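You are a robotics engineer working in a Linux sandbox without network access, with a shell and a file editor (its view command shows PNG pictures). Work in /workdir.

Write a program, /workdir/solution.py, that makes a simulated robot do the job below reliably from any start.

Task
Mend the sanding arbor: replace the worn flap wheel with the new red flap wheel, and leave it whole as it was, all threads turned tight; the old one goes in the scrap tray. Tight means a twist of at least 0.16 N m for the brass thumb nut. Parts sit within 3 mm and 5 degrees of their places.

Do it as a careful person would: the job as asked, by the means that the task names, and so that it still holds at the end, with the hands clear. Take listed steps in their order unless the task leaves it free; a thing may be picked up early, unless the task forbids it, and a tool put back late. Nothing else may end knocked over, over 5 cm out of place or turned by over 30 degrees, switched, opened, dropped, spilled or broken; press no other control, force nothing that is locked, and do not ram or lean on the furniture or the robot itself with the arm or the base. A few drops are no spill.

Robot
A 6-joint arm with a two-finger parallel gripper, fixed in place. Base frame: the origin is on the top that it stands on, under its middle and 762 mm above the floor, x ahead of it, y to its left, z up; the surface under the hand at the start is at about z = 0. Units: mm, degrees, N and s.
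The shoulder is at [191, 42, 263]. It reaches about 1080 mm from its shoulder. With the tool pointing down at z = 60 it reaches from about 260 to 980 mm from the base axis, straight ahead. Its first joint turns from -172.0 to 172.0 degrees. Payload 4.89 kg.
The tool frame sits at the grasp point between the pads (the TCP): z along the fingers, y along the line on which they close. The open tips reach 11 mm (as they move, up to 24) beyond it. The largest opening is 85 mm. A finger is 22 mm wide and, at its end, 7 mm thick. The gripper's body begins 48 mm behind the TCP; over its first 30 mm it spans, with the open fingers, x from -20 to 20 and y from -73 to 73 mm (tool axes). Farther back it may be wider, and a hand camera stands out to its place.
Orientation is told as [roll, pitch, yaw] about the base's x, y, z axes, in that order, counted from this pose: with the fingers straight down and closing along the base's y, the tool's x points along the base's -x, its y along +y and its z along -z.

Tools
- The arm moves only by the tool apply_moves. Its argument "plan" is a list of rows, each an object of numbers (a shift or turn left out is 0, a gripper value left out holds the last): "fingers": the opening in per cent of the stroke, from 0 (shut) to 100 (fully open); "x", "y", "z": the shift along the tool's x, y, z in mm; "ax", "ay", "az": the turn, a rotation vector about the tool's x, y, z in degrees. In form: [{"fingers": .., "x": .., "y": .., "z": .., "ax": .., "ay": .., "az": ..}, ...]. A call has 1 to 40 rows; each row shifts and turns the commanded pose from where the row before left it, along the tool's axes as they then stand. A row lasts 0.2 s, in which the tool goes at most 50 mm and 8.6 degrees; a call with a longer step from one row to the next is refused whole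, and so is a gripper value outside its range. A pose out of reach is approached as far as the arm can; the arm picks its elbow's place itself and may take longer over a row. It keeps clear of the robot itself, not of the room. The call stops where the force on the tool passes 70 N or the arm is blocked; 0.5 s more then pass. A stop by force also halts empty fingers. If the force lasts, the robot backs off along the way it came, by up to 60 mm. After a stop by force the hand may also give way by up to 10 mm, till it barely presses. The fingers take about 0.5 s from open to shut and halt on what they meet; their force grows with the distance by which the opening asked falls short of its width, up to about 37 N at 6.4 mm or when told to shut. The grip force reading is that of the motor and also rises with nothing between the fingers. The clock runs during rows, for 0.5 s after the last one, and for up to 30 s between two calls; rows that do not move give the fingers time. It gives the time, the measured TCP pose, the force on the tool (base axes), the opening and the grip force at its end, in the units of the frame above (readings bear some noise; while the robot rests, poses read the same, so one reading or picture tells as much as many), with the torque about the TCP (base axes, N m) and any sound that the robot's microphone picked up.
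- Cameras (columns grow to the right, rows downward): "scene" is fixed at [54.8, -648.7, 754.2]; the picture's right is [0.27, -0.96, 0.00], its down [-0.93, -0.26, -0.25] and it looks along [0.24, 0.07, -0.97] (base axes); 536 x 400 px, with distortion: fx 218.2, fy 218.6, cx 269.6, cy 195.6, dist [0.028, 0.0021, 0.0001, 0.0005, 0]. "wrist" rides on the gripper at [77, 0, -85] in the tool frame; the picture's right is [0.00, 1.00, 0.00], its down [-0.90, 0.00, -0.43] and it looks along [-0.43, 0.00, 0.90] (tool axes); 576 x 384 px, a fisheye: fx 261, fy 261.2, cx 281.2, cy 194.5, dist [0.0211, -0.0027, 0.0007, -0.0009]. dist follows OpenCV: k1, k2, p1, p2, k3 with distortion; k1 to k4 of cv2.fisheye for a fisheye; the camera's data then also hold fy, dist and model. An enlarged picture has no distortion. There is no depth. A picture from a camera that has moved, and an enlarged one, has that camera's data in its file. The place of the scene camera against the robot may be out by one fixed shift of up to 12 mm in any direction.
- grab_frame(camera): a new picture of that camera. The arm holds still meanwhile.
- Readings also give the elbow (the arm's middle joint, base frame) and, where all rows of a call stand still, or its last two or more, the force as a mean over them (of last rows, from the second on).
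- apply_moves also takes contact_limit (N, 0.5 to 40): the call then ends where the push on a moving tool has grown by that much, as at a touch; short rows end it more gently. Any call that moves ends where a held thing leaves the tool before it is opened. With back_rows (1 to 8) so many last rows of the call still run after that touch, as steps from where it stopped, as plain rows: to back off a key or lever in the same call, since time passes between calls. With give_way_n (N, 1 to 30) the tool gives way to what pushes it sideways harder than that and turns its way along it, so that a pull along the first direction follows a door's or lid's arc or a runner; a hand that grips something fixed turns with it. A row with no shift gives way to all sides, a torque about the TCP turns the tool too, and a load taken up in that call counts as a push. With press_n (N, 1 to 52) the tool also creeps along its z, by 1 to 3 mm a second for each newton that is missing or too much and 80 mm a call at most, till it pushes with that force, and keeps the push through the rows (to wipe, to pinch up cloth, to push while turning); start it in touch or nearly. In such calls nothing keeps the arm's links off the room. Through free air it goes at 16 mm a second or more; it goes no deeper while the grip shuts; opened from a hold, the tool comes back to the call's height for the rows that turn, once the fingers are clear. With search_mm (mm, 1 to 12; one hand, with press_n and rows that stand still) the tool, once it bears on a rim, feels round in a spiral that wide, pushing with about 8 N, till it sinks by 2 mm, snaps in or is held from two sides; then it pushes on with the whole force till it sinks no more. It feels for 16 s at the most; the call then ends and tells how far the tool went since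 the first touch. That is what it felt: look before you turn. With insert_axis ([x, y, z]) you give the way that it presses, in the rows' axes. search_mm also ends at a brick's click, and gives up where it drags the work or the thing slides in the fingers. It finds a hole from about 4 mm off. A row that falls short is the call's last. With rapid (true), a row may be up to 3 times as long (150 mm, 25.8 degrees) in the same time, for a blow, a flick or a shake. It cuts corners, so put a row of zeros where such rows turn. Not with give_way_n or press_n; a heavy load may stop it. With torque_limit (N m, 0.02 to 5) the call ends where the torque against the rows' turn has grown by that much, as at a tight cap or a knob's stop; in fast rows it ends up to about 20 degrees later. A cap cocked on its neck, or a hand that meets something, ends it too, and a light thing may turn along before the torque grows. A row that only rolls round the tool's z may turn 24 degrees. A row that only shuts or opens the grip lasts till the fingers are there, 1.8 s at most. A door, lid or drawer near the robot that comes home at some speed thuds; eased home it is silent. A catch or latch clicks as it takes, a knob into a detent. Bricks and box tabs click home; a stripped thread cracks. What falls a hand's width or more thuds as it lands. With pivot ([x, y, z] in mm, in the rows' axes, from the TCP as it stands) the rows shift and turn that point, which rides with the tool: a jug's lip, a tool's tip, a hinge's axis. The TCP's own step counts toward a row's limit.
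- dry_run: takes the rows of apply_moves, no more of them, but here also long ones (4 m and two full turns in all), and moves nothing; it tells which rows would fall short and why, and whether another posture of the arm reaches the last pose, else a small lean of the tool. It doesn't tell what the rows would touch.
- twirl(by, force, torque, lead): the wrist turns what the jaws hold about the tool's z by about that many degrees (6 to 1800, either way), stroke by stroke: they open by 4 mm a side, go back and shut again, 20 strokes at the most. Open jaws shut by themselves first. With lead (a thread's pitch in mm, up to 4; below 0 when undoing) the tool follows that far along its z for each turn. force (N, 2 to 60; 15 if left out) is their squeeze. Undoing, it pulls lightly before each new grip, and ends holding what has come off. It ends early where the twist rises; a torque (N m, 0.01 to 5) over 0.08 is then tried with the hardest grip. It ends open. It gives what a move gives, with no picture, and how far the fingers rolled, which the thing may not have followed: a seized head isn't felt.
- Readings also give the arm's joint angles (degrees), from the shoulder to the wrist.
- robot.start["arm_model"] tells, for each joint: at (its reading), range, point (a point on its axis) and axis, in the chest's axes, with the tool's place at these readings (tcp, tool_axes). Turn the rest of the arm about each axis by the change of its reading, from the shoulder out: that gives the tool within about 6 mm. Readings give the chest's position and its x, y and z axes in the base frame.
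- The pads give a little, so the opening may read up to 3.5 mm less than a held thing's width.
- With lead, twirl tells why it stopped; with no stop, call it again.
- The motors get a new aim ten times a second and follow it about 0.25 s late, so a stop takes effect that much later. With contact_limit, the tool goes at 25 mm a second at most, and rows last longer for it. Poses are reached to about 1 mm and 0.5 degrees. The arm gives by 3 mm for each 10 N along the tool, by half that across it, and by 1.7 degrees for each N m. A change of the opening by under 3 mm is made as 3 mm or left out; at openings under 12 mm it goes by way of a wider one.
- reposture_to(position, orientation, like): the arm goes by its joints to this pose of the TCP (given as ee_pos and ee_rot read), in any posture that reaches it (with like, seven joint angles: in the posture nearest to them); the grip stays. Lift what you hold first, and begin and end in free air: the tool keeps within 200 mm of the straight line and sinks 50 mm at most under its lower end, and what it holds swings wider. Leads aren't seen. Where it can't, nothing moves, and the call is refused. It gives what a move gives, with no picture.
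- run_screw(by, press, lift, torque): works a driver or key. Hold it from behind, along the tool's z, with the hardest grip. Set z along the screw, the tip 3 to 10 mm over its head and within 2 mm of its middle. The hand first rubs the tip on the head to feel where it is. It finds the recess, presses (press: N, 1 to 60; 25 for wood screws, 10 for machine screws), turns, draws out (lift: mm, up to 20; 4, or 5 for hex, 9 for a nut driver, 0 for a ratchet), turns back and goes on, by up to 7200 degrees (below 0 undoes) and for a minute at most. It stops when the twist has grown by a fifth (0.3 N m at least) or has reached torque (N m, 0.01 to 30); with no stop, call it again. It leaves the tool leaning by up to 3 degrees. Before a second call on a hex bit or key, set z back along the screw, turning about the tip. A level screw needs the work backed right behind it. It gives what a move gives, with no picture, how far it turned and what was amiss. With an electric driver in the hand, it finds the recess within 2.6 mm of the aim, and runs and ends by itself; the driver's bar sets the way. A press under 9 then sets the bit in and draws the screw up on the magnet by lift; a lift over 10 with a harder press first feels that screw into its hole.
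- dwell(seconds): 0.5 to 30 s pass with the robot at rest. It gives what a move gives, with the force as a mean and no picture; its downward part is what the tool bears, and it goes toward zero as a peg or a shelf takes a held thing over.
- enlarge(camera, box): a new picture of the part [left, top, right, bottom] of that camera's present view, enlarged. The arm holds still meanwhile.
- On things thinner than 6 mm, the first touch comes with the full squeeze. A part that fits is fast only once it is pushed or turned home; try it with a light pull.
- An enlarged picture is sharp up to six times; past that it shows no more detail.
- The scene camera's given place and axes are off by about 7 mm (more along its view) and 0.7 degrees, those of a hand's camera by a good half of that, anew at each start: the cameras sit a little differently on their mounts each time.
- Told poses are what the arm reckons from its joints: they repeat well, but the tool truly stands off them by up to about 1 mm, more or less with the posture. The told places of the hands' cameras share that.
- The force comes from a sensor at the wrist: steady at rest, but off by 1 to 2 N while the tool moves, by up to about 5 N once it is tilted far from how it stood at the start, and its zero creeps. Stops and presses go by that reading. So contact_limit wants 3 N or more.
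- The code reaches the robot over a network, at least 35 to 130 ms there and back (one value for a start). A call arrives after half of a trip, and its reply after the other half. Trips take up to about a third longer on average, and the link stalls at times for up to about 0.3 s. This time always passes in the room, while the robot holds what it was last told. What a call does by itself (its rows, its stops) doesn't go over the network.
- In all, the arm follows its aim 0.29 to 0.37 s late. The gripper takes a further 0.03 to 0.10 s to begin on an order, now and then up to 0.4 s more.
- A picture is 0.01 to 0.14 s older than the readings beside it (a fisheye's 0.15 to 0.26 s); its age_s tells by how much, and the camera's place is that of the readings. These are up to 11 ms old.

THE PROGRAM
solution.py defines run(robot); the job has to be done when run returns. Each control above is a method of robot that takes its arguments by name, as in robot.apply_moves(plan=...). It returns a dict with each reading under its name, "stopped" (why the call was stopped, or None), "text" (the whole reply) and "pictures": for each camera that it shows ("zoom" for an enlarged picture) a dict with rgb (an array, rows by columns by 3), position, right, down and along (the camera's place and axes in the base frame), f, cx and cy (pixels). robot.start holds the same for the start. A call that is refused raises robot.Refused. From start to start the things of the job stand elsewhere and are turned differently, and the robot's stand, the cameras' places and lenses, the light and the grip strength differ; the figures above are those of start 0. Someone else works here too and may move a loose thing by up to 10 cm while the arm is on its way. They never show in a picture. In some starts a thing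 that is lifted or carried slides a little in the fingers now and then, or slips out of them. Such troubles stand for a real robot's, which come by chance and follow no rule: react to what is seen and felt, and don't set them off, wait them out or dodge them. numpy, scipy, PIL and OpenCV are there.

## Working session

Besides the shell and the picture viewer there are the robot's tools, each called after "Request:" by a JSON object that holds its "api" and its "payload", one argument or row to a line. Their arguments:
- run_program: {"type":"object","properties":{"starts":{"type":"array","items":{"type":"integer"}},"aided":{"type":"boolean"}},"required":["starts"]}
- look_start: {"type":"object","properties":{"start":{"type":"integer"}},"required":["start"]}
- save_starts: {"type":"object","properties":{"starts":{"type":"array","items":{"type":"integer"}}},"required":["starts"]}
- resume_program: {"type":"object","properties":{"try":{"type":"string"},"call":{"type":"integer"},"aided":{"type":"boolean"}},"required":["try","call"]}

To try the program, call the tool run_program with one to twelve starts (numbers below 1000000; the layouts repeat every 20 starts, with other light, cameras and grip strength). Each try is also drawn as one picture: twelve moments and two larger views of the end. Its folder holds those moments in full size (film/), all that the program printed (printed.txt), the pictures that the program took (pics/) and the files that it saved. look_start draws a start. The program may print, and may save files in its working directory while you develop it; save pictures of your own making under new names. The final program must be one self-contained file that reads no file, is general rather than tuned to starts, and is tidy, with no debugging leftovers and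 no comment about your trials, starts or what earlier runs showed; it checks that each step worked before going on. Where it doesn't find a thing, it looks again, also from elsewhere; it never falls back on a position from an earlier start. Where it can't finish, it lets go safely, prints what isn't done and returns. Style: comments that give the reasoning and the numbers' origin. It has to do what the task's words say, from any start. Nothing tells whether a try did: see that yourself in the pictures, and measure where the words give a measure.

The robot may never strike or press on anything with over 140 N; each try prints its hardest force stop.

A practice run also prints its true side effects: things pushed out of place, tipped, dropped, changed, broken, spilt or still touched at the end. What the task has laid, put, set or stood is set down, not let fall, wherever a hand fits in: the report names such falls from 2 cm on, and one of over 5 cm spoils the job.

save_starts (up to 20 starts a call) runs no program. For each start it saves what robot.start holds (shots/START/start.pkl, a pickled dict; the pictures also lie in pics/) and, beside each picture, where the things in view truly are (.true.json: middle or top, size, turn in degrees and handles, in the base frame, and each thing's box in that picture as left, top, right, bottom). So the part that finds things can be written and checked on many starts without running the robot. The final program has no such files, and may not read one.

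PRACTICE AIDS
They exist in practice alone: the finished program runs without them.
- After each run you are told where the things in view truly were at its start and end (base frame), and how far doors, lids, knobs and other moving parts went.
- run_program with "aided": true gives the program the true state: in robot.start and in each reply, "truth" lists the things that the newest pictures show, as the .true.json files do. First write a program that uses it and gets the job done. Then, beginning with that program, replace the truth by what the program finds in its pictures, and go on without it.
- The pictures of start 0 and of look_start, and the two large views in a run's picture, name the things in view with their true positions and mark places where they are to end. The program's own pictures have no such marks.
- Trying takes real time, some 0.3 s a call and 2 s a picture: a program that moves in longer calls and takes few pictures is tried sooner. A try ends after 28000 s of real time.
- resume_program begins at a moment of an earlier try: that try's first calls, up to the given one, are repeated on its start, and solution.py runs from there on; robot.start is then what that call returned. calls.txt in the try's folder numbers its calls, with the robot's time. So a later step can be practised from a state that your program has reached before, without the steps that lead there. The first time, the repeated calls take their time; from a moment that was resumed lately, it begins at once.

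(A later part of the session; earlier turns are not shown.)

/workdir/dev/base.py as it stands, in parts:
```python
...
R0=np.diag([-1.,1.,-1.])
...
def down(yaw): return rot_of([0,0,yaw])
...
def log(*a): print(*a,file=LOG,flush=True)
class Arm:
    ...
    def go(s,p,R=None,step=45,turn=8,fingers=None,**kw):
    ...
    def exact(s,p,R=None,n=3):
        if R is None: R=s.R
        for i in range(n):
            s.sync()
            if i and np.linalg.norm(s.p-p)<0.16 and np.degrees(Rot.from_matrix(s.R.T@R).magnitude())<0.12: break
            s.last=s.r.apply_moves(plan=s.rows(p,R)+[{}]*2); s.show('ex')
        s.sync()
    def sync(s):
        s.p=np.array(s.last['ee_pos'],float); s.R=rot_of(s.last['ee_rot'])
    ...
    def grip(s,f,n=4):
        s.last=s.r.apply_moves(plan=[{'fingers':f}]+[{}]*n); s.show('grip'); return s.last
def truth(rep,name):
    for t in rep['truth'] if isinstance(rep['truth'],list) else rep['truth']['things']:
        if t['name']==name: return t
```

```bash
cd /workdir; cat runs/006_start0/log.txt | sed 's/ | fl.*//' | cut -c1-160
```

```text
go t 2.8 [145.2, -720.2, 199.4] [0.1, -0.1, 0.0] F [-0.1, 0.4, -0.1] M [-0.07, 0.01, -0.01] w 47.2 0.1 
ex t 4.1 [145.1, -720.2, 200.1] [0.0, 0.0, 0.0] F [0.0, 0.6, -0.1] M [-0.07, 0.01, -0.01] w 47.2 0.0 
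ex t 5.5 [145.1, -720.2, 200.0] [0.0, 0.0, 0.0] F [0.2, 1.0, 0.1] M [-0.12, 0.05, -0.01] w 47.2 0.0 
ex t 6.9 [145.1, -720.2, 200.0] [0.0, 0.0, 0.0] F [0.3, 0.9, 0.0] M [-0.12, 0.06, -0.01] w 47.2 0.1 
go t 8.2 [144.9, -719.0, 143.8] [0.0, 0.0, 0.0] F [0.4, 0.2, 0.5] M [-0.02, 0.05, 0.0] w 47.2 0.2 
ex t 9.6 [145.2, -720.0, 143.7] [0.0, 0.0, 0.0] F [0.4, 0.5, 0.4] M [-0.07, 0.06, 0.01] w 47.2 0.1 
ex t 11.0 [145.2, -720.0, 143.8] [0.0, 0.0, 0.0] F [0.2, 0.1, 0.1] M [-0.01, 0.05, 0.0] w 47.2 0.0 
ex t 12.4 [144.3, -720.4, 142.9] [0.0, 0.0, 0.0] F [0.5, 0.3, 0.2] M [-0.03, 0.09, 0.0] w 47.2 0.1 
grip t 13.9 [144.4, -720.1, 143.1] [0.3, 0.0, 0.0] F [-0.6, 3.7, 1.0] M [0.02, 0.04, 0.0] w 29.9 36.4 
loosen t 15.3 [144.3, -720.1, 143.1] [0.2, -0.1, 0.2] F [-0.4, 3.0, 1.3] M [0.2, 0.09, -0.2] w 29.9 36.3 
loosen t 16.7 [144.5, -720.3, 143.0] [0.3, -0.1, 0.6] F [-0.3, 3.4, 1.0] M [0.06, 0.03, -0.28] w 29.9 36.7 
loosen t 18.0 [144.5, -720.1, 143.0] [0.0, 0.3, 1.2] F [0.0, 0.1, 0.4] M [0.12, -0.01, -0.24] w 29.9 36.5 
loosen t 19.4 [144.5, -720.2, 143.0] [0.1, 0.3, 1.3] F [-0.7, 3.4, 1.0] M [0.0, 0.02, -0.25] w 29.9 36.2 
loosen t 20.8 [144.5, -720.3, 143.0] [0.0, 0.3, 1.9] F [0.4, 0.5, 0.4] M [-0.05, 0.01, -0.24] w 29.9 36.4 
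loosen t 22.1 [144.4, -720.3, 142.7] [0.0, 0.3, 6.3] F [0.0, 0.0, 0.2] M [-0.02, 0.04, -0.17] w 29.5 36.1 
loosen t 24.4 [144.2, -720.2, 142.1] [0.0, 0.3, 10.4] F [0.2, -0.7, -2.2] M [-0.01, 0.04, -0.06] w 29.2 34.1 
loosen t 25.8 [144.1, -720.3, 142.1] [0.0, 0.3, 14.1] F [-0.1, -0.7, -2.8] M [0.01, 0.05, -0.27] w 29.2 33.3 
loosen t 27.2 [144.2, -720.3, 142.1] [0.0, 0.3, 17.9] F [-0.2, -0.6, -3.2] M [0.02, -0.03, -0.29] w 28.8 33.3 
loosen t 28.5 [144.2, -720.4, 142.1] [0.0, 0.4, 22.1] F [1.0, -0.4, -2.8] M [-0.04, 0.1, -0.23] w 28.8 33.9 
loosen t 29.9 [144.2, -720.5, 142.1] [0.0, 0.3, 26.1] F [0.1, -0.7, -2.5] M [0.05, 0.01, -0.24] w 28.8 33.7 
grip t 32.2 [144.4, -720.4, 143.2] [0.0, 0.3, 26.6] F [0.5, -0.1, 0.1] M [0.02, 0.09, 0.0] w 41.0 0.0 
go t 35.6 [144.3, -720.2, 142.9] [0.1, 0.0, -75.3] F [0.2, 0.2, 0.2] M [-0.03, 0.04, -0.01] w 41.0 0.1 
ex t 37.1 [145.1, -720.1, 143.7] [0.1, 0.0, -74.7] F [0.0, 0.0, 0.0] M [0.0, 0.0, -0.01] w 41.0 0.0 
ex t 38.4 [145.0, -720.0, 142.6] [0.1, 0.0, -75.2] F [-0.2, 0.2, -0.2] M [-0.03, -0.01, -0.01] w 41.0 0.1 
ex t 39.8 [145.3, -720.0, 143.6] [0.1, 0.0, -75.2] F [0.1, 0.2, -0.1] M [-0.01, 0.02, -0.02] w 41.0 0.1 
    t: 39.8 ; ee_pos: [145.3, -720.0, 143.6] ; ee_rot: [0.1, 0.0, -75.2] ; ft_force: [0.1, 0.2, -0.1] ; mean force: [0.0, 0.3, 0.03] ; moment: [-0.01, 0.02, -0.
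grip t 41.1 [145.2, -720.0, 143.7] [0.1, 0.0, -75.0] F [-0.3, 0.6, 0.2] M [-0.08, 0.0, -0.14] w 29.9 36.6 
turn t 43.3 [145.1, -720.1, 144.3] [0.2, 0.0, 81.8] F [-3.8, 2.9, 0.4] M [-0.06, -0.09, -0.04] w 29.9 37.2 
turn t 44.3 [145.1, -720.1, 144.3] [0.2, 0.0, 81.9] F [-6.0, 2.1, 0.5] M [-0.07, -0.05, -0.02] w 29.9 36.9 
pull t 45.6 [145.3, -720.1, 144.4] [0.2, 0.0, 81.9] F [-5.6, 1.0, -1.5] M [-0.02, -0.02, -0.02] w 29.9 36.6 
  LOOK k nut [145.0, -720.0, 126.0] 79.0 0
go t 47.3 [145.5, -720.1, 144.4] [0.2, -0.1, 81.9] F [-3.8, -0.9, -10.1] M [-0.14, 0.01, -0.01] w 29.9 36.9 
  LOOK up nut [145.0, -720.0, 126.0] 79.0 0
```

```bash
cd /workdir; cat > dev/aided2.py <<'EOF'
NAMES=dict(nut='brass thumb nut',fl='clamping flange',old='worn flap wheel',red='red flap wheel')
def run(robot):
    a=Arm(robot)
    def look(tag,zoom=False):
        r=robot.grab_frame(camera='wrist')
        if zoom: robot.enlarge(camera='wrist',box=zoom)
        log('  LOOK',tag,' | '.join(f"{k} {t['centre']} {t['yaw']} {t['tilt']}".replace('.0','') for k,n in NAMES.items() for t in [truth(r,n)] if t))
        return r
    def brief(r): log('   ',' ; '.join(l for l in r['text'].split('\n') if not l.startswith(('chest','elbow','joint','ft_f','gripper_f'))))
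    Z=[210,170,354,314]
    t=truth(robot.start,NAMES['nut']); c=np.array(t['centre'][:2]+[0.]); Y=t['yaw']+90
    if Y>90: Y-=180
    ex=np.array([np.cos(np.radians(t['yaw']+90)),np.sin(np.radians(t['yaw']+90)),0]); ey=np.cross([0,0,1],ex)
    up=lambda z:np.array([0,0,z*1.])
    D=down(Y)
    a.go(c+up(260),D,fingers=55); r=look('over')
    red=np.array(truth(r,NAMES['red'])['centre'])
    spots=[c+ex*u+ey*v for u in (110,150) for v in (-100,-30,40,100)]
    spots=[s for s in spots if np.linalg.norm((s-red)[:2])>100]
    s1=spots[0]; s2=[s for s in spots if np.linalg.norm(s-s1)>65][0]
    a.go(c+up(143.5),step=20); a.exact(c+up(143.5),D,1); a.grip(0,2)
    rolled=0
    while True:
        a.last=robot.twirl(by=-min(720,max(180,2100-rolled)),force=30,lead=-1.25); brief(a.last); a.sync()
        rolled-=a.last['fingers rolled']
        if rolled<2090: continue
        a.exact(c+up(151),D,1); a.grip(0,2); p=a.p.copy()
        r=a.go(p+up(3),step=1)
        if r['ft_force'][2]>-3.5: break
        a.go(p)
        assert rolled<3000
    a.go(c+up(175),step=15); look('nut up',Z)
    def held():
        assert a.last['gripper_width']>15
    def put(s,z,op):
        held(); a.go([s[0],s[1],a.p[2]]); look('carried'); held(); a.go(s+up(z+8)); look('low'); held()
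        a.go(s+up(z-4),step=1.5,contact_limit=4); a.grip(op,2); a.sync(); a.go(s+up(z+40),D); look('put',Z)
    put(s1,12+26,55)
    a.go(s1+up(180)); a.exact(c+up(180),D,1); look('flange',Z)
    a.go(c+up(109.5+24),step=20); a.exact(c+up(133.5),D,1); a.grip(0,2); look('flange gripped',Z)
    a.go(c+up(175),step=8); look('flange up',Z)
    put(s2,12+29.5,55)
    a.go(s2+up(180)); a.exact(c+up(180),D,1); a.grip(90,1); look('old',Z)
    a.go(c+up(104),step=20); a.exact(c+up(104),D,1); a.grip(0,2); look('old gripped',Z)
    a.go(c+up(175),step=8); look('old up',Z)
    put(c-ey*205,16+30,85)
    a.go([a.p[0],a.p[1],180]); a.exact(c+up(180),D,1); look('spindle',Z)
    a.go(c+up(150)); look('spindle',Z); a.go(c+up(180))
    r=look('x'); red=np.array(truth(r,NAMES['red'])['centre']); red[2]=0
    a.go(red+up(180),fingers=90); a.go(red+up(90)); r=look('red',Z)
    red=np.array(truth(r,NAMES['red'])['centre']); red[2]=0
    a.exact(red+up(90),D,1); a.go(red+up(42),step=20); a.grip(0,2); look('red gripped',Z)
    def fit(k,hz,seat,op):
        a.go([a.p[0],a.p[1],hz+25]); look('lifted',Z); held(); a.go(c+up(hz+25)); a.exact(c+up(hz+5),D,2); held(); r=look('above',Z)
        t=truth(r,NAMES[k]); d=c-t['centre']; d[2]=0
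        if np.linalg.norm(d)>1.1: a.go(a.p+d)
        r=a.go([a.p[0],a.p[1],seat-3],step=2,contact_limit=5); brief(r); look('in',Z); a.sync()
        if a.p[2]>seat+2.5:
            a.last=robot.apply_moves(plan=[{}]*5,press_n=8,search_mm=3); brief(a.last); a.sync(); look('searched',Z)
        if op: a.grip(op,2); a.go(c+up(180),D); look('fitted',Z)
    fit('red',155,104,85)
    a.go(s2+up(180),fingers=55); a.go(s2+up(80)); r=look('flange',Z); s2=np.array(truth(r,NAMES['fl'])['centre']); s2[2]=0
    a.exact(s2+up(80),D,1); a.go(s2+up(41.5),step=20); a.grip(0,2); look('fl gripped',Z)
    fit('fl',154.5,133.5,55)
    a.go(s1+up(180),fingers=55); a.go(s1+up(80)); r=look('nut',Z); s1=np.array(truth(r,NAMES['nut'])['centre']); s1[2]=0
    a.exact(s1+up(80),D,1); a.go(s1+up(38),step=20); a.grip(0,2); look('nut gripped',Z)
    fit('nut',151,150,0)
    for k in range(10):
        a.last=robot.twirl(by=360,force=30,lead=1.25,torque=0.22); brief(a.last); a.sync(); look('twirl')
        if a.last['stopped'] : break
    a.go(c+up(200)); look('end',Z)
EOF
cat dev/base.py dev/aided2.py > solution.py
```

```text
(no output)
```

Request:
{"api": "run_program", "payload": {
  "starts": [0],
  "aided": true
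}}

```text
start 0: the program ran to its end; ended at 518 s after 161 calls; force stops 0; side effects: none; picture: runs/007_start0/film.png
truly, at the start (base frame, mm): red flap wheel middle [235.0, -500.0, 27.0], turned 171.0 degrees; clamping flange middle [145.0, -720.0, 111.0], turned -90.0 degrees; brass thumb nut middle [145.0, -720.0, 125.0], turned -90.0 degrees; worn flap wheel middle [145.0, -720.0, 89.0], turned -90.0 degrees; scrap tray top [145.0, -925.0, 16.0], turned -90.0 degrees; drill bit middle [300.0, -269.0, 65.0], turned -90.0 degrees; drill bit middle [300.0, -217.0, 65.0], turned -90.0 degrees; drill bit middle [300.0, -191.0, 65.0], turned -90.0 degrees; drill power switch middle [425.0, -318.0, 46.0], turned to 0.0 degrees (shut 0.0, open 90.0); extraction switch middle [425.0, -402.0, 46.0], turned to 0.0 degrees (shut 0.0, open 90.0); bit stand middle [300.0, -230.0, 20.0], turned -90.0 degrees; blue flap wheel middle [100.0, -530.0, 27.0], turned -90.0 degrees
truly, at the end (base frame, mm): red flap wheel middle [145.0, -719.0, 89.0], turned 171.0 degrees; clamping flange middle [145.0, -719.0, 111.0], turned -90.0 degrees; brass thumb nut middle [145.0, -719.0, 125.0], turned -59.0 degrees; worn flap wheel middle [145.0, -909.0, 31.0], turned -90.0 degrees; scrap tray top [145.0, -925.0, 16.0], turned -90.0 degrees; arbor holder middle [145.0, -719.0, 69.0], turned -90.0 degrees; flap wheel board middle [200.0, -720.0, 15.0], turned -90.0 degrees; blue flap wheel middle [100.0, -530.0, 27.0], turned -90.0 degrees; scrap tray middle [145.0, -925.0, 30.0], turned -90.0 degrees; flap wheel leaflet middle [444.0, -702.0, 143.0], turned -91.0 degrees; extraction switch middle [425.0, -402.0, 46.0], turned to 0.0 degrees (shut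 0.0, open 90.0)
truly, parts that move: drill power switch turns from 0 (shut) to 90 (open) degrees: 0 at the start, 0 to 0 on the way, 0 at the end; extraction switch turns from 0 (shut) to 90 (open) degrees: 0 at the start, 0 to 0 on the way, 0 at the end
```

```bash
cd /workdir; grep -v -E "^(go|ex) .* $" runs/007_start0/log.txt | cut -c1-330
```

```text
  LOOK over nut [145, -720, 125] -90 0 | fl [145, -720, 111] -90 0 | old [145, -720, 89] -90 0 | red [235, -500, 27] 171 0
grip t 7.9 [145.1, -719.8, 143.5] [-0.1, 0.0, 0.0] F [0.4, 0.5, 0.4] M [-0.02, 0.07, 0.0] w 29.9 37.0 
    t: 82.5 ; ee_pos: [145.2, -719.5, 147.0] ; ee_rot: [-0.6, -0.2, -0.1] ; mean force: [-0.05, 0.08, -0.17] ; moment: [-0.01, 0.04, -0.01] ; gripper_width: 44.6 ; fingers rolled: -720.0 ; strokes: 6
    t: 149.5 ; ee_pos: [144.9, -719.9, 149.6] ; ee_rot: [0.2, -0.4, -0.4] ; mean force: [0.12, 0.46, 0.24] ; moment: [-0.05, 0.02, 0.01] ; gripper_width: 44.6 ; fingers rolled: -720.0 ; strokes: 5
    t: 216.4 ; ee_pos: [144.8, -719.6, 152.6] ; ee_rot: [0.3, 0.0, -61.3] ; mean force: [0.06, 0.47, 0.41] ; moment: [-0.09, 0.02, 0.01] ; gripper_width: 44.6 ; fingers rolled: -660.0 ; strokes: 5
grip t 220.7 [145.0, -719.5, 150.7] [0.2, -0.2, 0.0] F [0.0, -0.3, 0.5] M [0.06, 0.03, 0.0] w 29.9 36.9 
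  LOOK nut up nut [145, -720, 157] -150 0 | fl [145, -720, 111] -90 0 | old [145, -720, 89] -90 0 | red [235, -500, 27] 171 0
  LOOK carried nut [255, -820, 156] -150 0 | fl [145, -720, 111] -90 0 | old [145, -720, 89] -90 0 | red [235, -500, 27] 171 0
  LOOK low nut [255, -820, 27] -150 0 | fl [145, -720, 111] -90 0 | old [145, -720, 89] -90 0 | red [235, -500, 27] 171 0
go t 228.7 [254.6, -820.6, 38.1] [0.1, -0.2, 0.0] F [0.2, 0.2, 0.8] M [0.01, 0.05, 0.01] w 29.9 36.3 stopped in row 8: the force on the tool changed by as much as was aske
grip t 230.2 [254.6, -820.6, 38.1] [0.1, -0.2, 0.0] F [0.1, -0.1, 0.4] M [0.02, 0.04, 0.01] w 46.8 0.0 
  LOOK put nut [254, -820, 20] -150 0 | fl [145, -720, 111] -90 0 | old [145, -720, 89] -90 0 | red [235, -500, 27] 171 0
  LOOK flange nut [254, -820, 20] -150 0 | fl [145, -720, 111] -90 0 | old [145, -720, 89] -90 0 | red [235, -500, 27] 171 0
grip t 239.1 [145.3, -720.0, 133.5] [0.0, -0.4, 0.1] F [0.2, 0.7, 0.7] M [-0.04, 0.08, 0.01] w 22.0 36.8 
  LOOK flange gripped nut [254, -820, 20] -150 0 | fl [145, -720, 111] -90 0 | old [145, -720, 89] -90 0 | red [235, -500, 27] 171 0
  LOOK flange up nut [254, -820, 20] -150 0 | fl [144, -720, 152] -90 0 | old [145, -720, 89] -90 0 | red [235, -500, 27] 171 0
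  LOOK carried nut [254, -820, 20] -150 0 | fl [254, -751, 151] -90 0 | old [145, -720, 89] -90 0 | red [235, -500, 27] 171 0
  LOOK low nut [254, -820, 20] -150 0 | fl [254, -750, 26] -90 0 | old [145, -720, 89] -90 0 | red [235, -500, 27] 171 0
go t 246.2 [254.2, -749.8, 41.3] [0.1, -0.2, 0.0] F [0.0, 0.2, 0.9] M [-0.07, 0.01, 0.01] w 22.0 36.5 stopped in row 8: the force on the tool changed by as much as was aske
grip t 247.8 [254.2, -749.8, 41.2] [0.1, -0.2, 0.0] F [-0.2, 0.5, 0.2] M [-0.08, 0.0, -0.01] w 46.8 0.1 
  LOOK put nut [254, -820, 20] -150 0 | fl [254, -750, 19] -90 0 | old [145, -720, 89] -90 0 | red [235, -500, 27] 171 0
grip t 253.3 [145.4, -719.2, 179.7] [-0.1, 0.3, 0.0] F [0.3, -0.2, 0.0] M [0.04, 0.07, -0.01] w 76.7 0.1 
  LOOK old nut [254, -820, 20] -150 0 | fl [254, -750, 19] -90 0 | old [145, -720, 89] -90 0 | red [235, -500, 27] 171 0
grip t 258.3 [144.6, -720.3, 104.4] [0.2, -0.2, 0.0] F [0.1, 0.7, 0.2] M [-0.06, 0.03, -0.01] w 58.0 36.4 
  LOOK old gripped nut [254, -820, 20] -150 0 | fl [254, -750, 19] -90 0 | old [145, -720, 89] -90 0 | red [235, -500, 27] 171 0
  LOOK old up nut [254, -820, 20] -150 0 | fl [254, -750, 19] -90 0 | old [146, -719, 160] -90 0 | red [235, -500, 27] 171 0
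  LOOK carried nut [254, -820, 20] -150 0 | fl [254, -750, 19] -90 0 | old [146, -908, 160] -90 0 | red [235, -500, 27] 171 0
  LOOK low nut [254, -820, 20] -150 0 | fl [254, -750, 19] -90 0 | old [145, -908, 39] -90 0 | red [235, -500, 27] 171 0
go t 266.8 [144.9, -908.7, 46.2] [0.1, -0.1, 0.0] F [0.1, -0.4, 1.2] M [-0.01, 0.02, 0.0] w 58.0 36.7 stopped in row 8: the force on the tool changed by as much as was aske
grip t 268.4 [145.0, -908.7, 46.2] [0.1, -0.1, 0.0] F [0.0, 0.4, 0.6] M [-0.05, 0.01, 0.0] w 72.7 0.1 
  LOOK put nut [254, -820, 20] -150 0 | fl [254, -750, 19] -90 0 | old [145, -909, 31] -90 0 | red [235, -500, 27] 171 0
  LOOK spindle nut [254, -820, 20] -150 0 | fl [254, -750, 19] -90 0 | old [145, -909, 31] -90 0 | red [235, -500, 27] 171 0
  LOOK spindle nut [254, -820, 20] -150 0 | fl [254, -750, 19] -90 0 | old [145, -909, 31] -90 0 | red [235, -500, 27] 171 0
  LOOK x nut [254, -820, 20] -150 0 | fl [254, -750, 19] -90 0 | old [145, -909, 31] -90 0 | red [235, -500, 27] 171 0
  LOOK red nut [254, -820, 20] -150 0 | fl [254, -750, 19] -90 0 | old [145, -909, 31] -90 0 | red [235, -500, 27] 171 0
grip t 282.7 [234.7, -500.4, 42.5] [-0.1, 0.3, 0.0] F [0.5, 0.9, 0.9] M [-0.07, -0.05, 0.0] w 57.6 36.2 
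  LOOK red gripped nut [254, -820, 20] -150 0 | fl [254, -750, 19] -90 0 | old [145, -909, 31] -90 0 | red [235, -500, 27] 171 0
  LOOK lifted nut [254, -820, 20] -150 0 | fl [254, -750, 19] -90 0 | old [145, -909, 31] -90 0 | red [235, -500, 165] 171 0
  LOOK above nut [254, -820, 20] -150 0 | fl [254, -750, 19] -90 0 | old [145, -909, 31] -90 0 | red [145, -720, 144] 171 0
    t: 296.1 ; ee_pos: [144.6, -720.0, 104.3] ; ee_rot: [0.0, -0.1, 0.0] ; moment: [-0.05, 0.11, -0.01] ; gripper_width: 57.6
  LOOK in nut [254, -820, 20] -150 0 | fl [254, -750, 19] -90 0 | old [145, -909, 31] -90 0 | red [144, -720, 89] 171 0
grip t 297.8 [144.6, -719.9, 102.2] [0.0, -0.1, 0.0] F [0.3, -0.2, 0.4] M [0.04, 0.06, 0.0] w 72.7 0.1 
  LOOK fitted nut [254, -820, 20] -150 0 | fl [254, -750, 19] -90 0 | old [145, -909, 31] -90 0 | red [144, -720, 89] 171 0
  LOOK flange nut [254, -820, 20] -150 0 | fl [254, -750, 19] -90 0 | old [145, -909, 31] -90 0 | red [144, -720, 89] 171 0
grip t 306.0 [254.0, -750.5, 41.4] [-0.1, 0.1, 0.0] F [0.8, 0.2, 0.8] M [0.02, 0.12, 0.01] w 22.0 36.8 
  LOOK fl gripped nut [254, -820, 20] -150 0 | fl [254, -750, 19] -90 0 | old [145, -909, 31] -90 0 | red [144, -720, 89] 171 0
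  LOOK lifted nut [254, -820, 20] -150 0 | fl [254, -750, 157] -90 0 | old [145, -909, 31] -90 0 | red [144, -720, 89] 171 0
  LOOK above nut [254, -820, 20] -150 0 | fl [144, -720, 136] -90 0 | old [145, -909, 31] -90 0 | red [144, -720, 89] 171 0
go t 315.4 [144.3, -719.8, 139.4] [0.0, -0.4, 0.0] F [0.1, 0.4, 1.0] M [-0.05, 0.02, 0.01] w 22.0 36.9 stopped in row 14: the force on the tool changed by as much as was ask
    t: 315.4 ; ee_pos: [144.3, -719.8, 139.4] ; ee_rot: [0.0, -0.4, 0.0] ; moment: [-0.05, 0.02, 0.01] ; gripper_width: 22.0 ; stopped in row 14: the force on the tool changed by as much as was asked; the commanded pose now lies on the row's line, as far along as the tool got
  LOOK in nut [254, -820, 20] -150 0 | fl [144, -720, 116] -90 1 | old [145, -909, 31] -90 0 | red [144, -720, 89] 171 0
    t: 318.9 ; ee_pos: [145.1, -719.5, 133.1] ; ee_rot: [0.1, -0.1, -0.1] ; mean force: [0.14, 2.07, 6.65] ; moment: [0.04, 0.0, -0.01] ; gripper_width: 22.0 ; the tool went since the first touch: [0.8, 0.4, -5.9] ; stopped in row 5: it sank and bears again, or is held from two sides; the commanded pose is now the measured one
  LOOK searched nut [254, -820, 20] -150 0 | fl [145, -719, 111] -90 0 | old [145, -909, 31] -90 0 | red [144, -720, 89] 171 0
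grip t 320.6 [145.0, -719.5, 133.1] [0.1, -0.2, -0.1] F [0.1, -0.4, 0.6] M [0.05, 0.03, 0.0] w 46.8 0.1 
  LOOK fitted nut [254, -820, 20] -150 0 | fl [145, -719, 111] -90 0 | old [145, -909, 31] -90 0 | red [144, -720, 89] 171 0
  LOOK nut nut [254, -820, 20] -150 0 | fl [145, -719, 111] -90 0 | old [145, -909, 31] -90 0 | red [144, -720, 89] 171 0
grip t 329.3 [254.0, -819.4, 37.1] [0.0, 0.3, -0.1] F [0.4, 0.6, 1.0] M [-0.07, 0.06, 0.0] w 29.9 36.6 
  LOOK nut gripped nut [254, -820, 20] -150 2 | fl [145, -719, 111] -90 0 | old [145, -909, 31] -90 0 | red [144, -720, 89] 171 0
  LOOK lifted nut [254, -819, 158] -150 2 | fl [145, -719, 111] -90 0 | old [145, -909, 31] -90 0 | red [144, -720, 89] 171 0
  LOOK above nut [145, -720, 139] -150 2 | fl [145, -719, 111] -90 0 | old [145, -909, 31] -90 0 | red [144, -720, 89] 171 0
go t 337.2 [144.5, -719.6, 149.1] [0.3, 0.1, -0.2] F [-0.7, 5.3, -1.4] M [-0.05, 0.09, 0.01] w 29.9 37.1 stopped in row 5: the force on the tool changed by as much as was aske
    t: 337.2 ; ee_pos: [144.5, -719.6, 149.1] ; ee_rot: [0.3, 0.1, -0.2] ; moment: [-0.05, 0.09, 0.01] ; gripper_width: 29.9 ; stopped in row 5: the force on the tool changed by as much as was asked; the commanded pose now lies on the row's line, as far along as the tool got
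  LOOK in nut [145, -719, 132] -151 0 | fl [145, -720, 111] -90 0 | old [145, -909, 31] -90 0 | red [145, -720, 89] 171 0
    t: 358.2 ; ee_pos: [145.0, -719.5, 147.8] ; ee_rot: [-0.2, 0.1, -179.8] ; mean force: [0.23, 0.23, -0.03] ; moment: [0.0, 0.03, 0.0] ; gripper_width: 44.6 ; fingers rolled: 360.0 ; strokes: 3
  LOOK twirl nut [145, -719, 131] -151 0 | fl [145, -720, 111] -90 0 | old [145, -909, 31] -90 0 | red [145, -720, 89] 171 0
    t: 387.4 ; ee_pos: [145.7, -719.0, 147.0] ; ee_rot: [-0.1, 0.5, -179.9] ; mean force: [-0.16, 0.23, 0.13] ; moment: [-0.01, 0.06, -0.02] ; gripper_width: 44.6 ; fingers rolled: 360.0 ; strokes: 3
  LOOK twirl nut [145, -719, 130] -151 0 | fl [145, -720, 111] -90 0 | old [145, -909, 31] -90 0 | red [145, -720, 89] 171 0
    t: 417.7 ; ee_pos: [145.1, -719.4, 146.2] ; ee_rot: [0.0, 0.6, -179.7] ; mean force: [0.11, 0.54, 0.07] ; moment: [-0.03, 0.0, 0.0] ; gripper_width: 44.6 ; fingers rolled: 360.0 ; strokes: 3
  LOOK twirl nut [145, -719, 128] -150 0 | fl [145, -720, 111] -90 0 | old [145, -909, 31] -90 0 | red [145, -720, 89] 171 0
    t: 448.4 ; ee_pos: [145.2, -719.2, 144.9] ; ee_rot: [0.7, 0.8, -179.4] ; mean force: [-0.16, 0.24, -0.19] ; moment: [-0.05, -0.02, 0.0] ; gripper_width: 44.6 ; fingers rolled: 360.0 ; strokes: 3
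  LOOK twirl nut [145, -719, 127] -150 0 | fl [145, -720, 111] -90 0 | old [145, -909, 31] -90 0 | red [145, -720, 89] 171 0
    t: 478.3 ; ee_pos: [144.9, -718.6, 144.0] ; ee_rot: [1.4, 0.9, -179.2] ; mean force: [-0.05, 0.33, -0.24] ; moment: [-0.02, -0.01, 0.01] ; gripper_width: 44.6 ; fingers rolled: 360.0 ; strokes: 3
  LOOK twirl nut [145, -719, 126] -150 0 | fl [145, -719, 111] -90 0 | old [145, -909, 31] -90 0 | red [145, -719, 89] 171 0
    t: 516.3 ; ee_pos: [145.1, -718.9, 141.5] ; ee_rot: [1.3, -0.9, -103.4] ; mean force: [-0.25, 0.25, -0.12] ; moment: [0.01, 0.01, 0.01] ; gripper_width: 45.4 ; fingers rolled: 283.0 ; strokes: 4 ; stopped: the twist at the wrist rose to the torque asked for
  LOOK twirl nut [145, -719, 125] -59 0 | fl [145, -719, 111] -90 0 | old [145, -909, 31] -90 0 | red [145, -719, 89] 171 0
  LOOK end nut [145, -719, 125] -59 0 | fl [145, -719, 111] -90 0 | old [145, -909, 31] -90 0 | red [145, -719, 89] 171 0
```

```bash
cd /workdir; cat > dev/sheet.py <<'EOF'
import sys,glob,os
from PIL import Image, ImageDraw
def sheet(files,out,cols=5,w=288):
    ims=[Image.open(f).convert('RGB') for f in files]
    h=max(int(w*i.height/i.width) for i in ims)
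    W=Image.new('RGB',(cols*w,h*((len(ims)+cols-1)//cols)))
    for j,(f,im) in enumerate(zip(files,ims)):
        im=im.resize((w,int(w*im.height/im.width)),Image.LANCZOS); ImageDraw.Draw(im).text((2,2),os.path.basename(f)[:-4],fill='yellow')
        W.paste(im,((j%cols)*w,(j//cols)*h))
    W.save(out)
if __name__=='__main__':
    sheet(sys.argv[4:],sys.argv[1],int(sys.argv[2]),int(sys.argv[3]))
EOF
python3 dev/sheet.py /tmp/a.png 6 260 runs/007_start0/pics/*zoom.png
```

```text
(no output)
```

View /tmp/a.png

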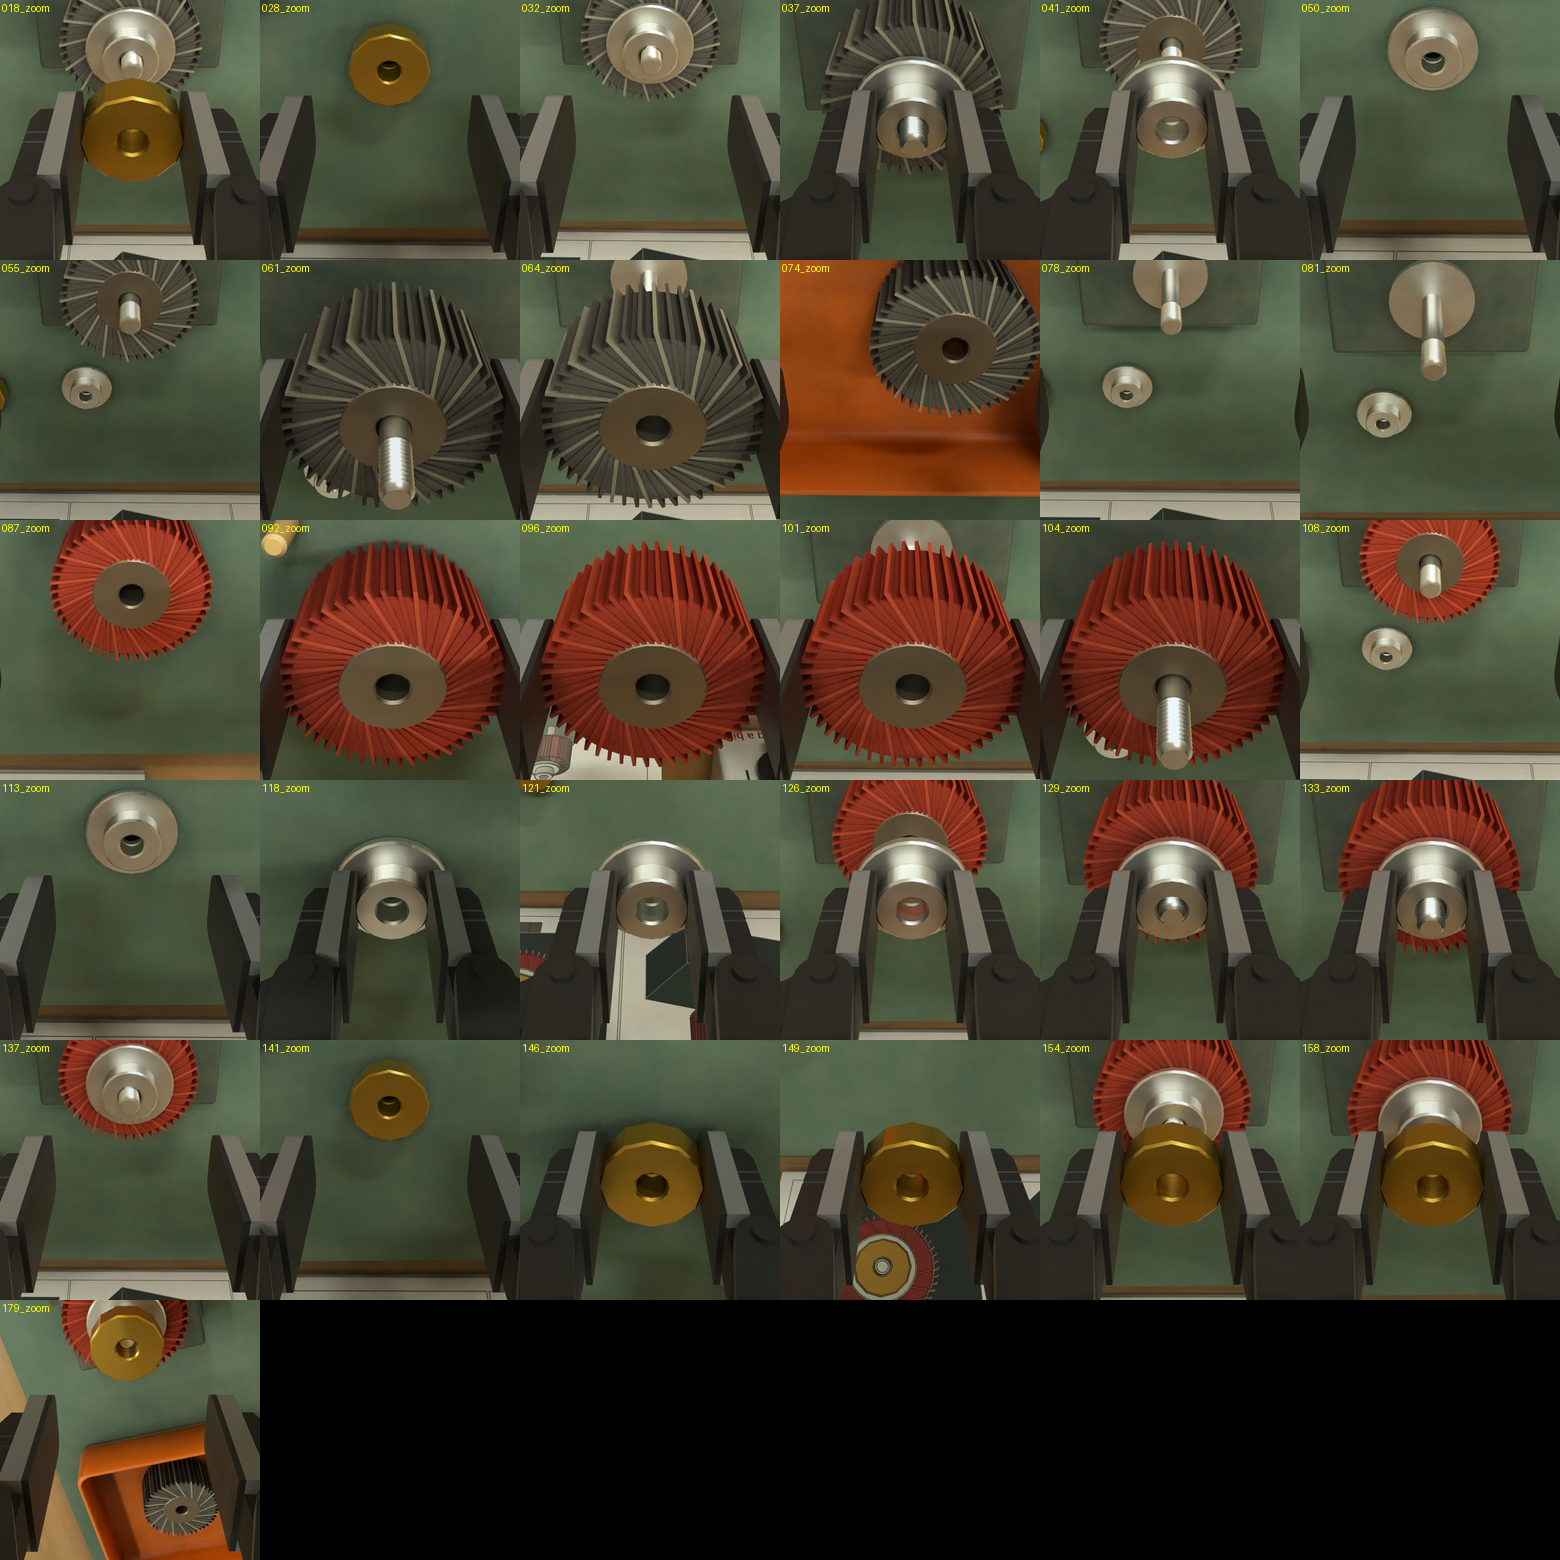

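```bash
cd /workdir; python3 -c "
import pickle
s=pickle.load(open('shots/16/start.pkl','rb')); print(s['arm_model'], s['elbow'])"
cat dev/base.py > solution.py; cat >> solution.py <<'EOF'
def run(robot):
    a=Arm(robot)
    def dry(p,yaw):
        R=down(yaw); d=a.R.T@(np.array(p)-a.p); rv=Rot.from_matrix(a.R.T@R).as_rotvec(degrees=True)
        r=robot.dry_run(plan=[dict(x=d[0],y=d[1],z=d[2],ax=rv[0],ay=rv[1],az=rv[2])]); log(p,yaw,{k:v for k,v in r.items() if k in('text',)}, list(r.keys()))
    for p in ([195,-570,300],[195,-570,140],[191,-467,40],[195,-775,45]): dry(p,0)
    for p in ([195,-570,350],[100,-400,400],[-127,-367,400]):
        try:
            r=robot.reposture_to(position=p,orientation=[0,0,0],like=[-90,5,0,100,105,90,-90]); log(p,r['text']); break
        except robot.Refused as e: log(p,'refused',e)
    robot.grab_frame(camera='scene')
EOF
```

```text
{'at': [82.04, -91.4, 0.0, 81.92, -9.42, 89.98, 82.08], 'range': [[-170.0, 170.0], [-95.0, 112.0], [0.0, 0.0], [2.0, 164.0], [-66.0, 273.0], [-170.0, 170.0], [-175.0, 175.0]], 'point': [[60.0, 0.0, 0.0], [-76.7, 19.1, 0.0], [-76.7, 19.1, 0.0], [-5.8, -419.8, -10.4], [-14.7, -483.8, 376.3], [-140.5, -466.2, 376.3], [-126.6, -367.0, 276.4]], 'axis': [[0.0, 0.0, 1.0], [-0.9904, 0.1385, 0.0], [0.0, 0.0, 0.0], [-0.9904, 0.1385, 0.0], [0.9904, -0.1385, 0.0], [-0.1385, -0.9904, -0.0011], [-0.0001, 0.0012, -1.0]], 'slides': [False, False, False, False, False, False, False], 'tcp': [-126.7, -366.9, 134.3], 'tool_axes': [[-1.0, 0.0006, 0.0001], [0.0006, 1.0, 0.0012], [-0.0001, 0.0012, -1.0]]} [-6.1, -420.1, 253.0]
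```

Request:
{"api": "run_program", "payload": {
  "starts": [16],
  "aided": true
}}

```text
start 16: the program ran to its end; ended at 0 s after 8 calls; force stops 0; side effects: none; picture: runs/008_start16/film.png
truly, at the start (base frame, mm): red flap wheel middle [191.0, -467.0, 27.0], turned -156.0 degrees; clamping flange middle [195.0, -570.0, 111.0], turned -90.0 degrees; brass thumb nut middle [195.0, -570.0, 125.0], turned -90.0 degrees; worn flap wheel middle [195.0, -570.0, 89.0], turned -90.0 degrees; scrap tray top [195.0, -775.0, 16.0], turned -90.0 degrees
truly, at the end (base frame, mm): red flap wheel middle [191.0, -467.0, 27.0], turned -156.0 degrees; clamping flange middle [195.0, -570.0, 111.0], turned -90.0 degrees; brass thumb nut middle [195.0, -570.0, 125.0], turned -90.0 degrees; worn flap wheel middle [195.0, -570.0, 89.0], turned -90.0 degrees; scrap tray top [195.0, -775.0, 16.0], turned -90.0 degrees
```

```bash
cd /workdir; cat runs/008_start16/log.txt
```

```text
[195, -570, 300] 0 {'text': "would fall short: row 1 (row 1: the arm would meet the robot's body; short by 391.0 mm and 0.0 degrees; another posture of the arm reaches the last pose)"} ['stopped', 'text', 'would fall short', 'truth', 'pictures']
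[195, -570, 140] 0 {'text': "would fall short: row 1 (row 1: the arm would meet the robot's body; short by 458.0 mm and 0.0 degrees; another posture of the arm reaches the last pose)"} ['stopped', 'text', 'would fall short', 'truth', 'pictures']
[191, -467, 40] 0 {'text': "would fall short: row 1 (row 1: the arm would meet the robot's body; short by 485.0 mm and 0.0 degrees; another posture of the arm reaches the last pose)"} ['stopped', 'text', 'would fall short', 'truth', 'pictures']
[195, -775, 45] 0 {'text': "would fall short: row 1 (row 1: the arm would meet the robot's body; short by 625.0 mm and 0.0 degrees; another posture of the arm reaches the last pose)"} ['stopped', 'text', 'would fall short', 'truth', 'pictures']
[195, -570, 350] refused it found no way there; nothing moved
[100, -400, 400] refused it found no way there; nothing moved
[-127, -367, 400] refused it found no way there; nothing moved
```

View /workdir/runs/008_start16/film.png

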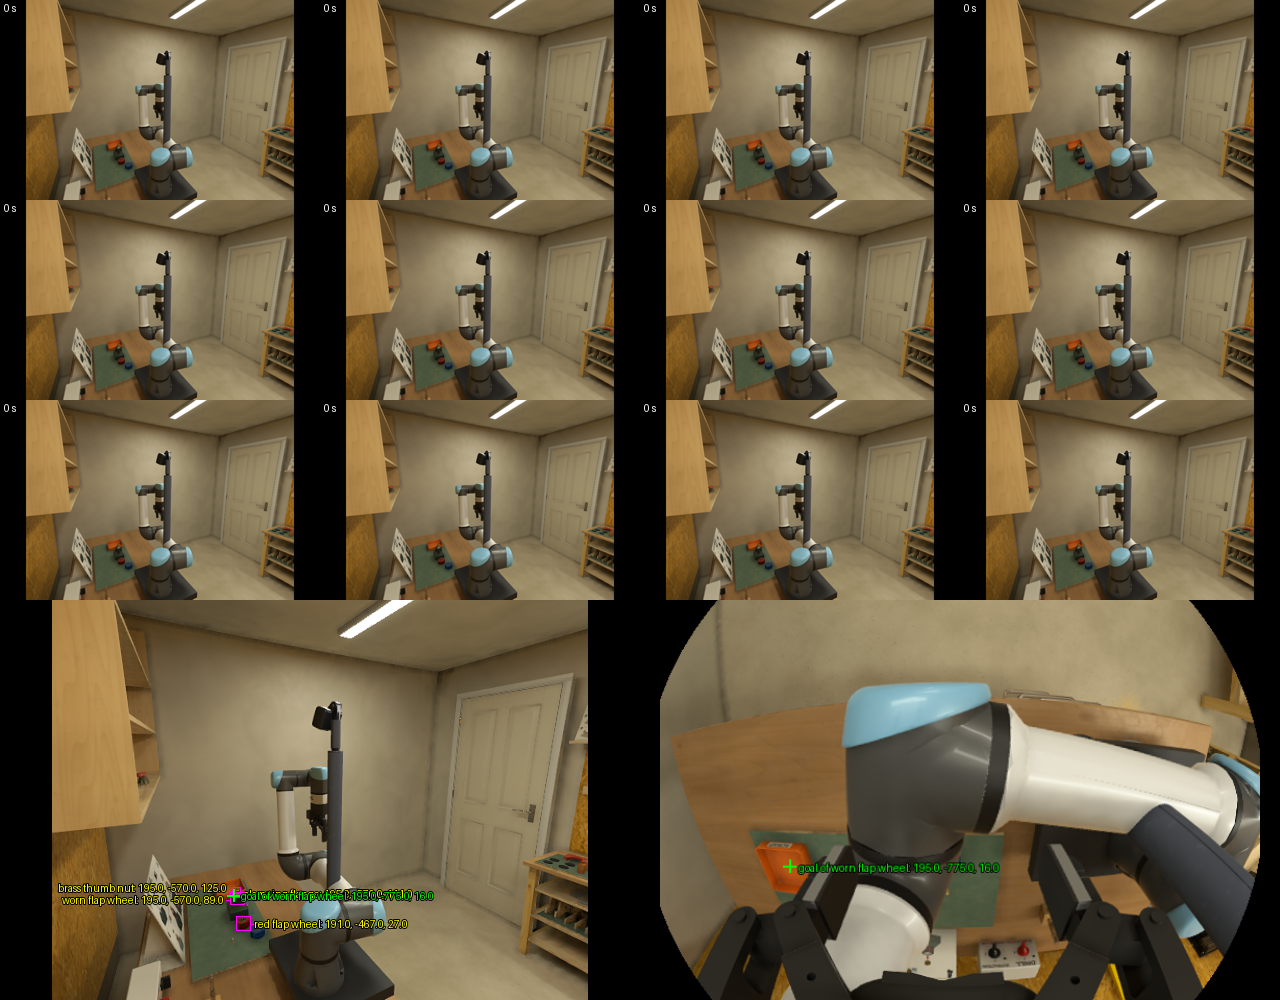

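```bash
cd /workdir; cat dev/base.py > solution.py; cat >> solution.py <<'EOF'
def fk(m,q):
    R=np.eye(3);t=np.zeros(3)
    for p,ax,q0,qq in zip(m['point'],m['axis'],m['at'],q):
        Rj=Rot.from_rotvec(np.array(ax)*np.radians(qq-q0)).as_matrix(); p=np.array(p)
        t=t+R@(p-Rj@p);R=R@Rj
    return R@m['tcp']+t+[0,0,263],R@np.array(m['tool_axes']).T
def run(robot):
    a=Arm(robot); m=robot.start['arm_model']
    robot.enlarge(camera='scene',box=[180,90,380,400])
    def dry(p,yaw):
        R=down(yaw); d=a.R.T@(np.array(p)-a.p); rv=Rot.from_matrix(a.R.T@R).as_rotvec(degrees=True)
        r=robot.dry_run(plan=[dict(x=d[0],y=d[1],z=d[2],ax=rv[0],ay=rv[1],az=rv[2])]); log(np.round(p-a.p),yaw,r['text'])
    for d in np.r_[np.eye(3),-np.eye(3)]: dry(a.p+150*d,0)
    for p in ([195,-570,350],[195,-570,140]):
        try:
            r=robot.reposture_to(position=p,orientation=[0,0,0]); log(p,r['text']); return
        except robot.Refused as e: log(p,'refused',e)
    q=np.array(m['at'])
    for tgt in ([82,-75,0,60,-15,90,82],[82,-55,0,55,0,90,82],[82,-30,0,55,25,90,82],[82,-15,0,75,60,90,82],[40,-15,0,90,75,90,40],[0,-20,0,100,80,90,0],[-40,-20,0,105,85,90,-40],[-80,-10,0,105,95,90,-80]):
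        p,R=fk(m,tgt); e=Rot.from_matrix(R@R0).as_euler('xyz',degrees=True)
        try:
            r=robot.reposture_to(position=list(map(float,p)),orientation=list(map(float,e)),like=tgt); log(tgt,np.round(p),r['t'],r['ee_pos'],r['joint angles'],r['ft_force'],r['stopped'])
            robot.grab_frame(camera='scene')
        except robot.Refused as ex: log(tgt,np.round(p),'refused',ex)
EOF
```

```text
(no output)
```

Request:
{"api": "run_program", "payload": {
  "starts": [16],
  "aided": true
}}

```text
start 16: the program ran to its end; ended at 12 s after 22 calls; force stops 0; side effects: none; picture: runs/009_start16/film.png
truly, at the start (base frame, mm): red flap wheel middle [191.0, -467.0, 27.0], turned -156.0 degrees; clamping flange middle [195.0, -570.0, 111.0], turned -90.0 degrees; brass thumb nut middle [195.0, -570.0, 125.0], turned -90.0 degrees; worn flap wheel middle [195.0, -570.0, 89.0], turned -90.0 degrees; scrap tray top [195.0, -775.0, 16.0], turned -90.0 degrees
truly, at the end (base frame, mm): red flap wheel middle [191.0, -467.0, 27.0], turned -156.0 degrees; clamping flange middle [195.0, -570.0, 111.0], turned -90.0 degrees; brass thumb nut middle [195.0, -570.0, 125.0], turned -90.0 degrees; worn flap wheel middle [195.0, -570.0, 89.0], turned -90.0 degrees; scrap tray top [195.0, -775.0, 16.0], turned -90.0 degrees; blue flap wheel middle [150.0, -380.0, 27.0], turned -90.0 degrees; plywood strip middle [552.0, -636.0, 576.0], turned -91.0 degrees; flap wheel leaflet middle [489.0, -570.0, 143.0], turned -90.0 degrees; arbor holder middle [195.0, -570.0, 69.0], turned -90.0 degrees; extraction switch middle [475.0, -252.0, 46.0], turned to 0.0 degrees (shut 0.0, open 90.0); drill bit middle [350.0, -119.0, 65.0],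 turned -90.0 degrees; flap wheel board middle [250.0, -570.0, 15.0], turned -90.0 degrees
truly, parts that move: drill power switch turns from 0 (shut) to 90 (open) degrees: 0 at the start, 0 to 0 on the way, 0 at the end; extraction switch turns from 0 (shut) to 90 (open) degrees: 0 at the start, 0 to 0 on the way, 0 at the end
```

```bash
cd /workdir; cat runs/009_start16/log.txt; python3 dev/sheet.py /tmp/a.png 3 400 runs/009_start16/pics/*zoom.png runs/009_start16/pics/*scene.png
```

```text
[150.   0.   0.] 0 would fall short: row 1 (row 1: the arm would meet the robot's body; short by 149.0 mm and 0.0 degrees; no clear posture reaches the last pose from here; it does with the tool turned by [11.0, -11.0, 0.0] degrees about the base axes)
[  0. 150.   0.] 0 would fall short: row 1 (row 1: the arm would meet the robot's body; short by 38.0 mm and 0.0 degrees; no clear posture reaches the last pose from here)
[  0.   0. 150.] 0 every row is in reach
[-150.    0.    0.] 0 every row is in reach
[   0. -150.    0.] 0 would fall short: row 1 (row 1: the arm would meet the robot's body; short by 135.0 mm and 0.0 degrees; no clear posture reaches the last pose from here; it does with the tool turned by [0.0, -15.0, 0.0] degrees about the base axes)
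[   0.    0. -150.] 0 would fall short: row 1 (row 1: joint 2 at its end (1 is at the shoulder); short by 122.0 mm and 0.0 degrees; no clear posture reaches the last pose from here)
[195, -570, 350] refused it found no way there; nothing moved
[195, -570, 140] refused it found no way there; nothing moved
[82, -75, 0, 60, -15, 90, 82] [-130. -389.  510.] 1.8 [-130.1, -389.8, 509.3] [82.0, -75.1, 0.0, 59.9, -15.0, 90.0, 82.1] [0.6, -0.2, 0.3] None
[82, -55, 0, 55, 0, 90, 82] [-107. -227.  657.] refused it found no way there; nothing moved
[82, -30, 0, 55, 25, 90, 82] [-65.  71. 744.] refused it found no way there; nothing moved
[82, -15, 0, 75, 60, 90, 82] [-27. 345. 627.] refused it found no way there; nothing moved
[40, -15, 0, 90, 75, 90, 40] [256. 340. 533.] 6.2 [256.3, 339.4, 532.9] [40.0, -15.0, 0.0, 90.0, 75.1, 90.1, 40.1] [0.8, 0.2, 0.1] None
[0, -20, 0, 100, 80, 90, 0] [401. 134. 488.] 8.0 [400.4, 133.6, 488.4] [-0.1, -20.1, 0.0, 100.0, 80.0, 89.9, 0.0] [0.8, 0.4, 0.2] None
[-40, -20, 0, 105, 85, 90, -40] [ 411. -119.  454.] 9.7 [410.6, -120.2, 454.6] [-40.2, -20.0, 0.0, 105.0, 85.1, 89.9, -40.1] [0.6, 0.3, 0.1] None
[-80, -10, 0, 105, 95, 90, -80] [ 264. -387.  405.] 12.4 [264.4, -386.6, 405.2] [-80.0, -10.1, 0.0, 105.2, 95.2, 90.0, -79.9] [0.5, 0.5, 0.1] None
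```

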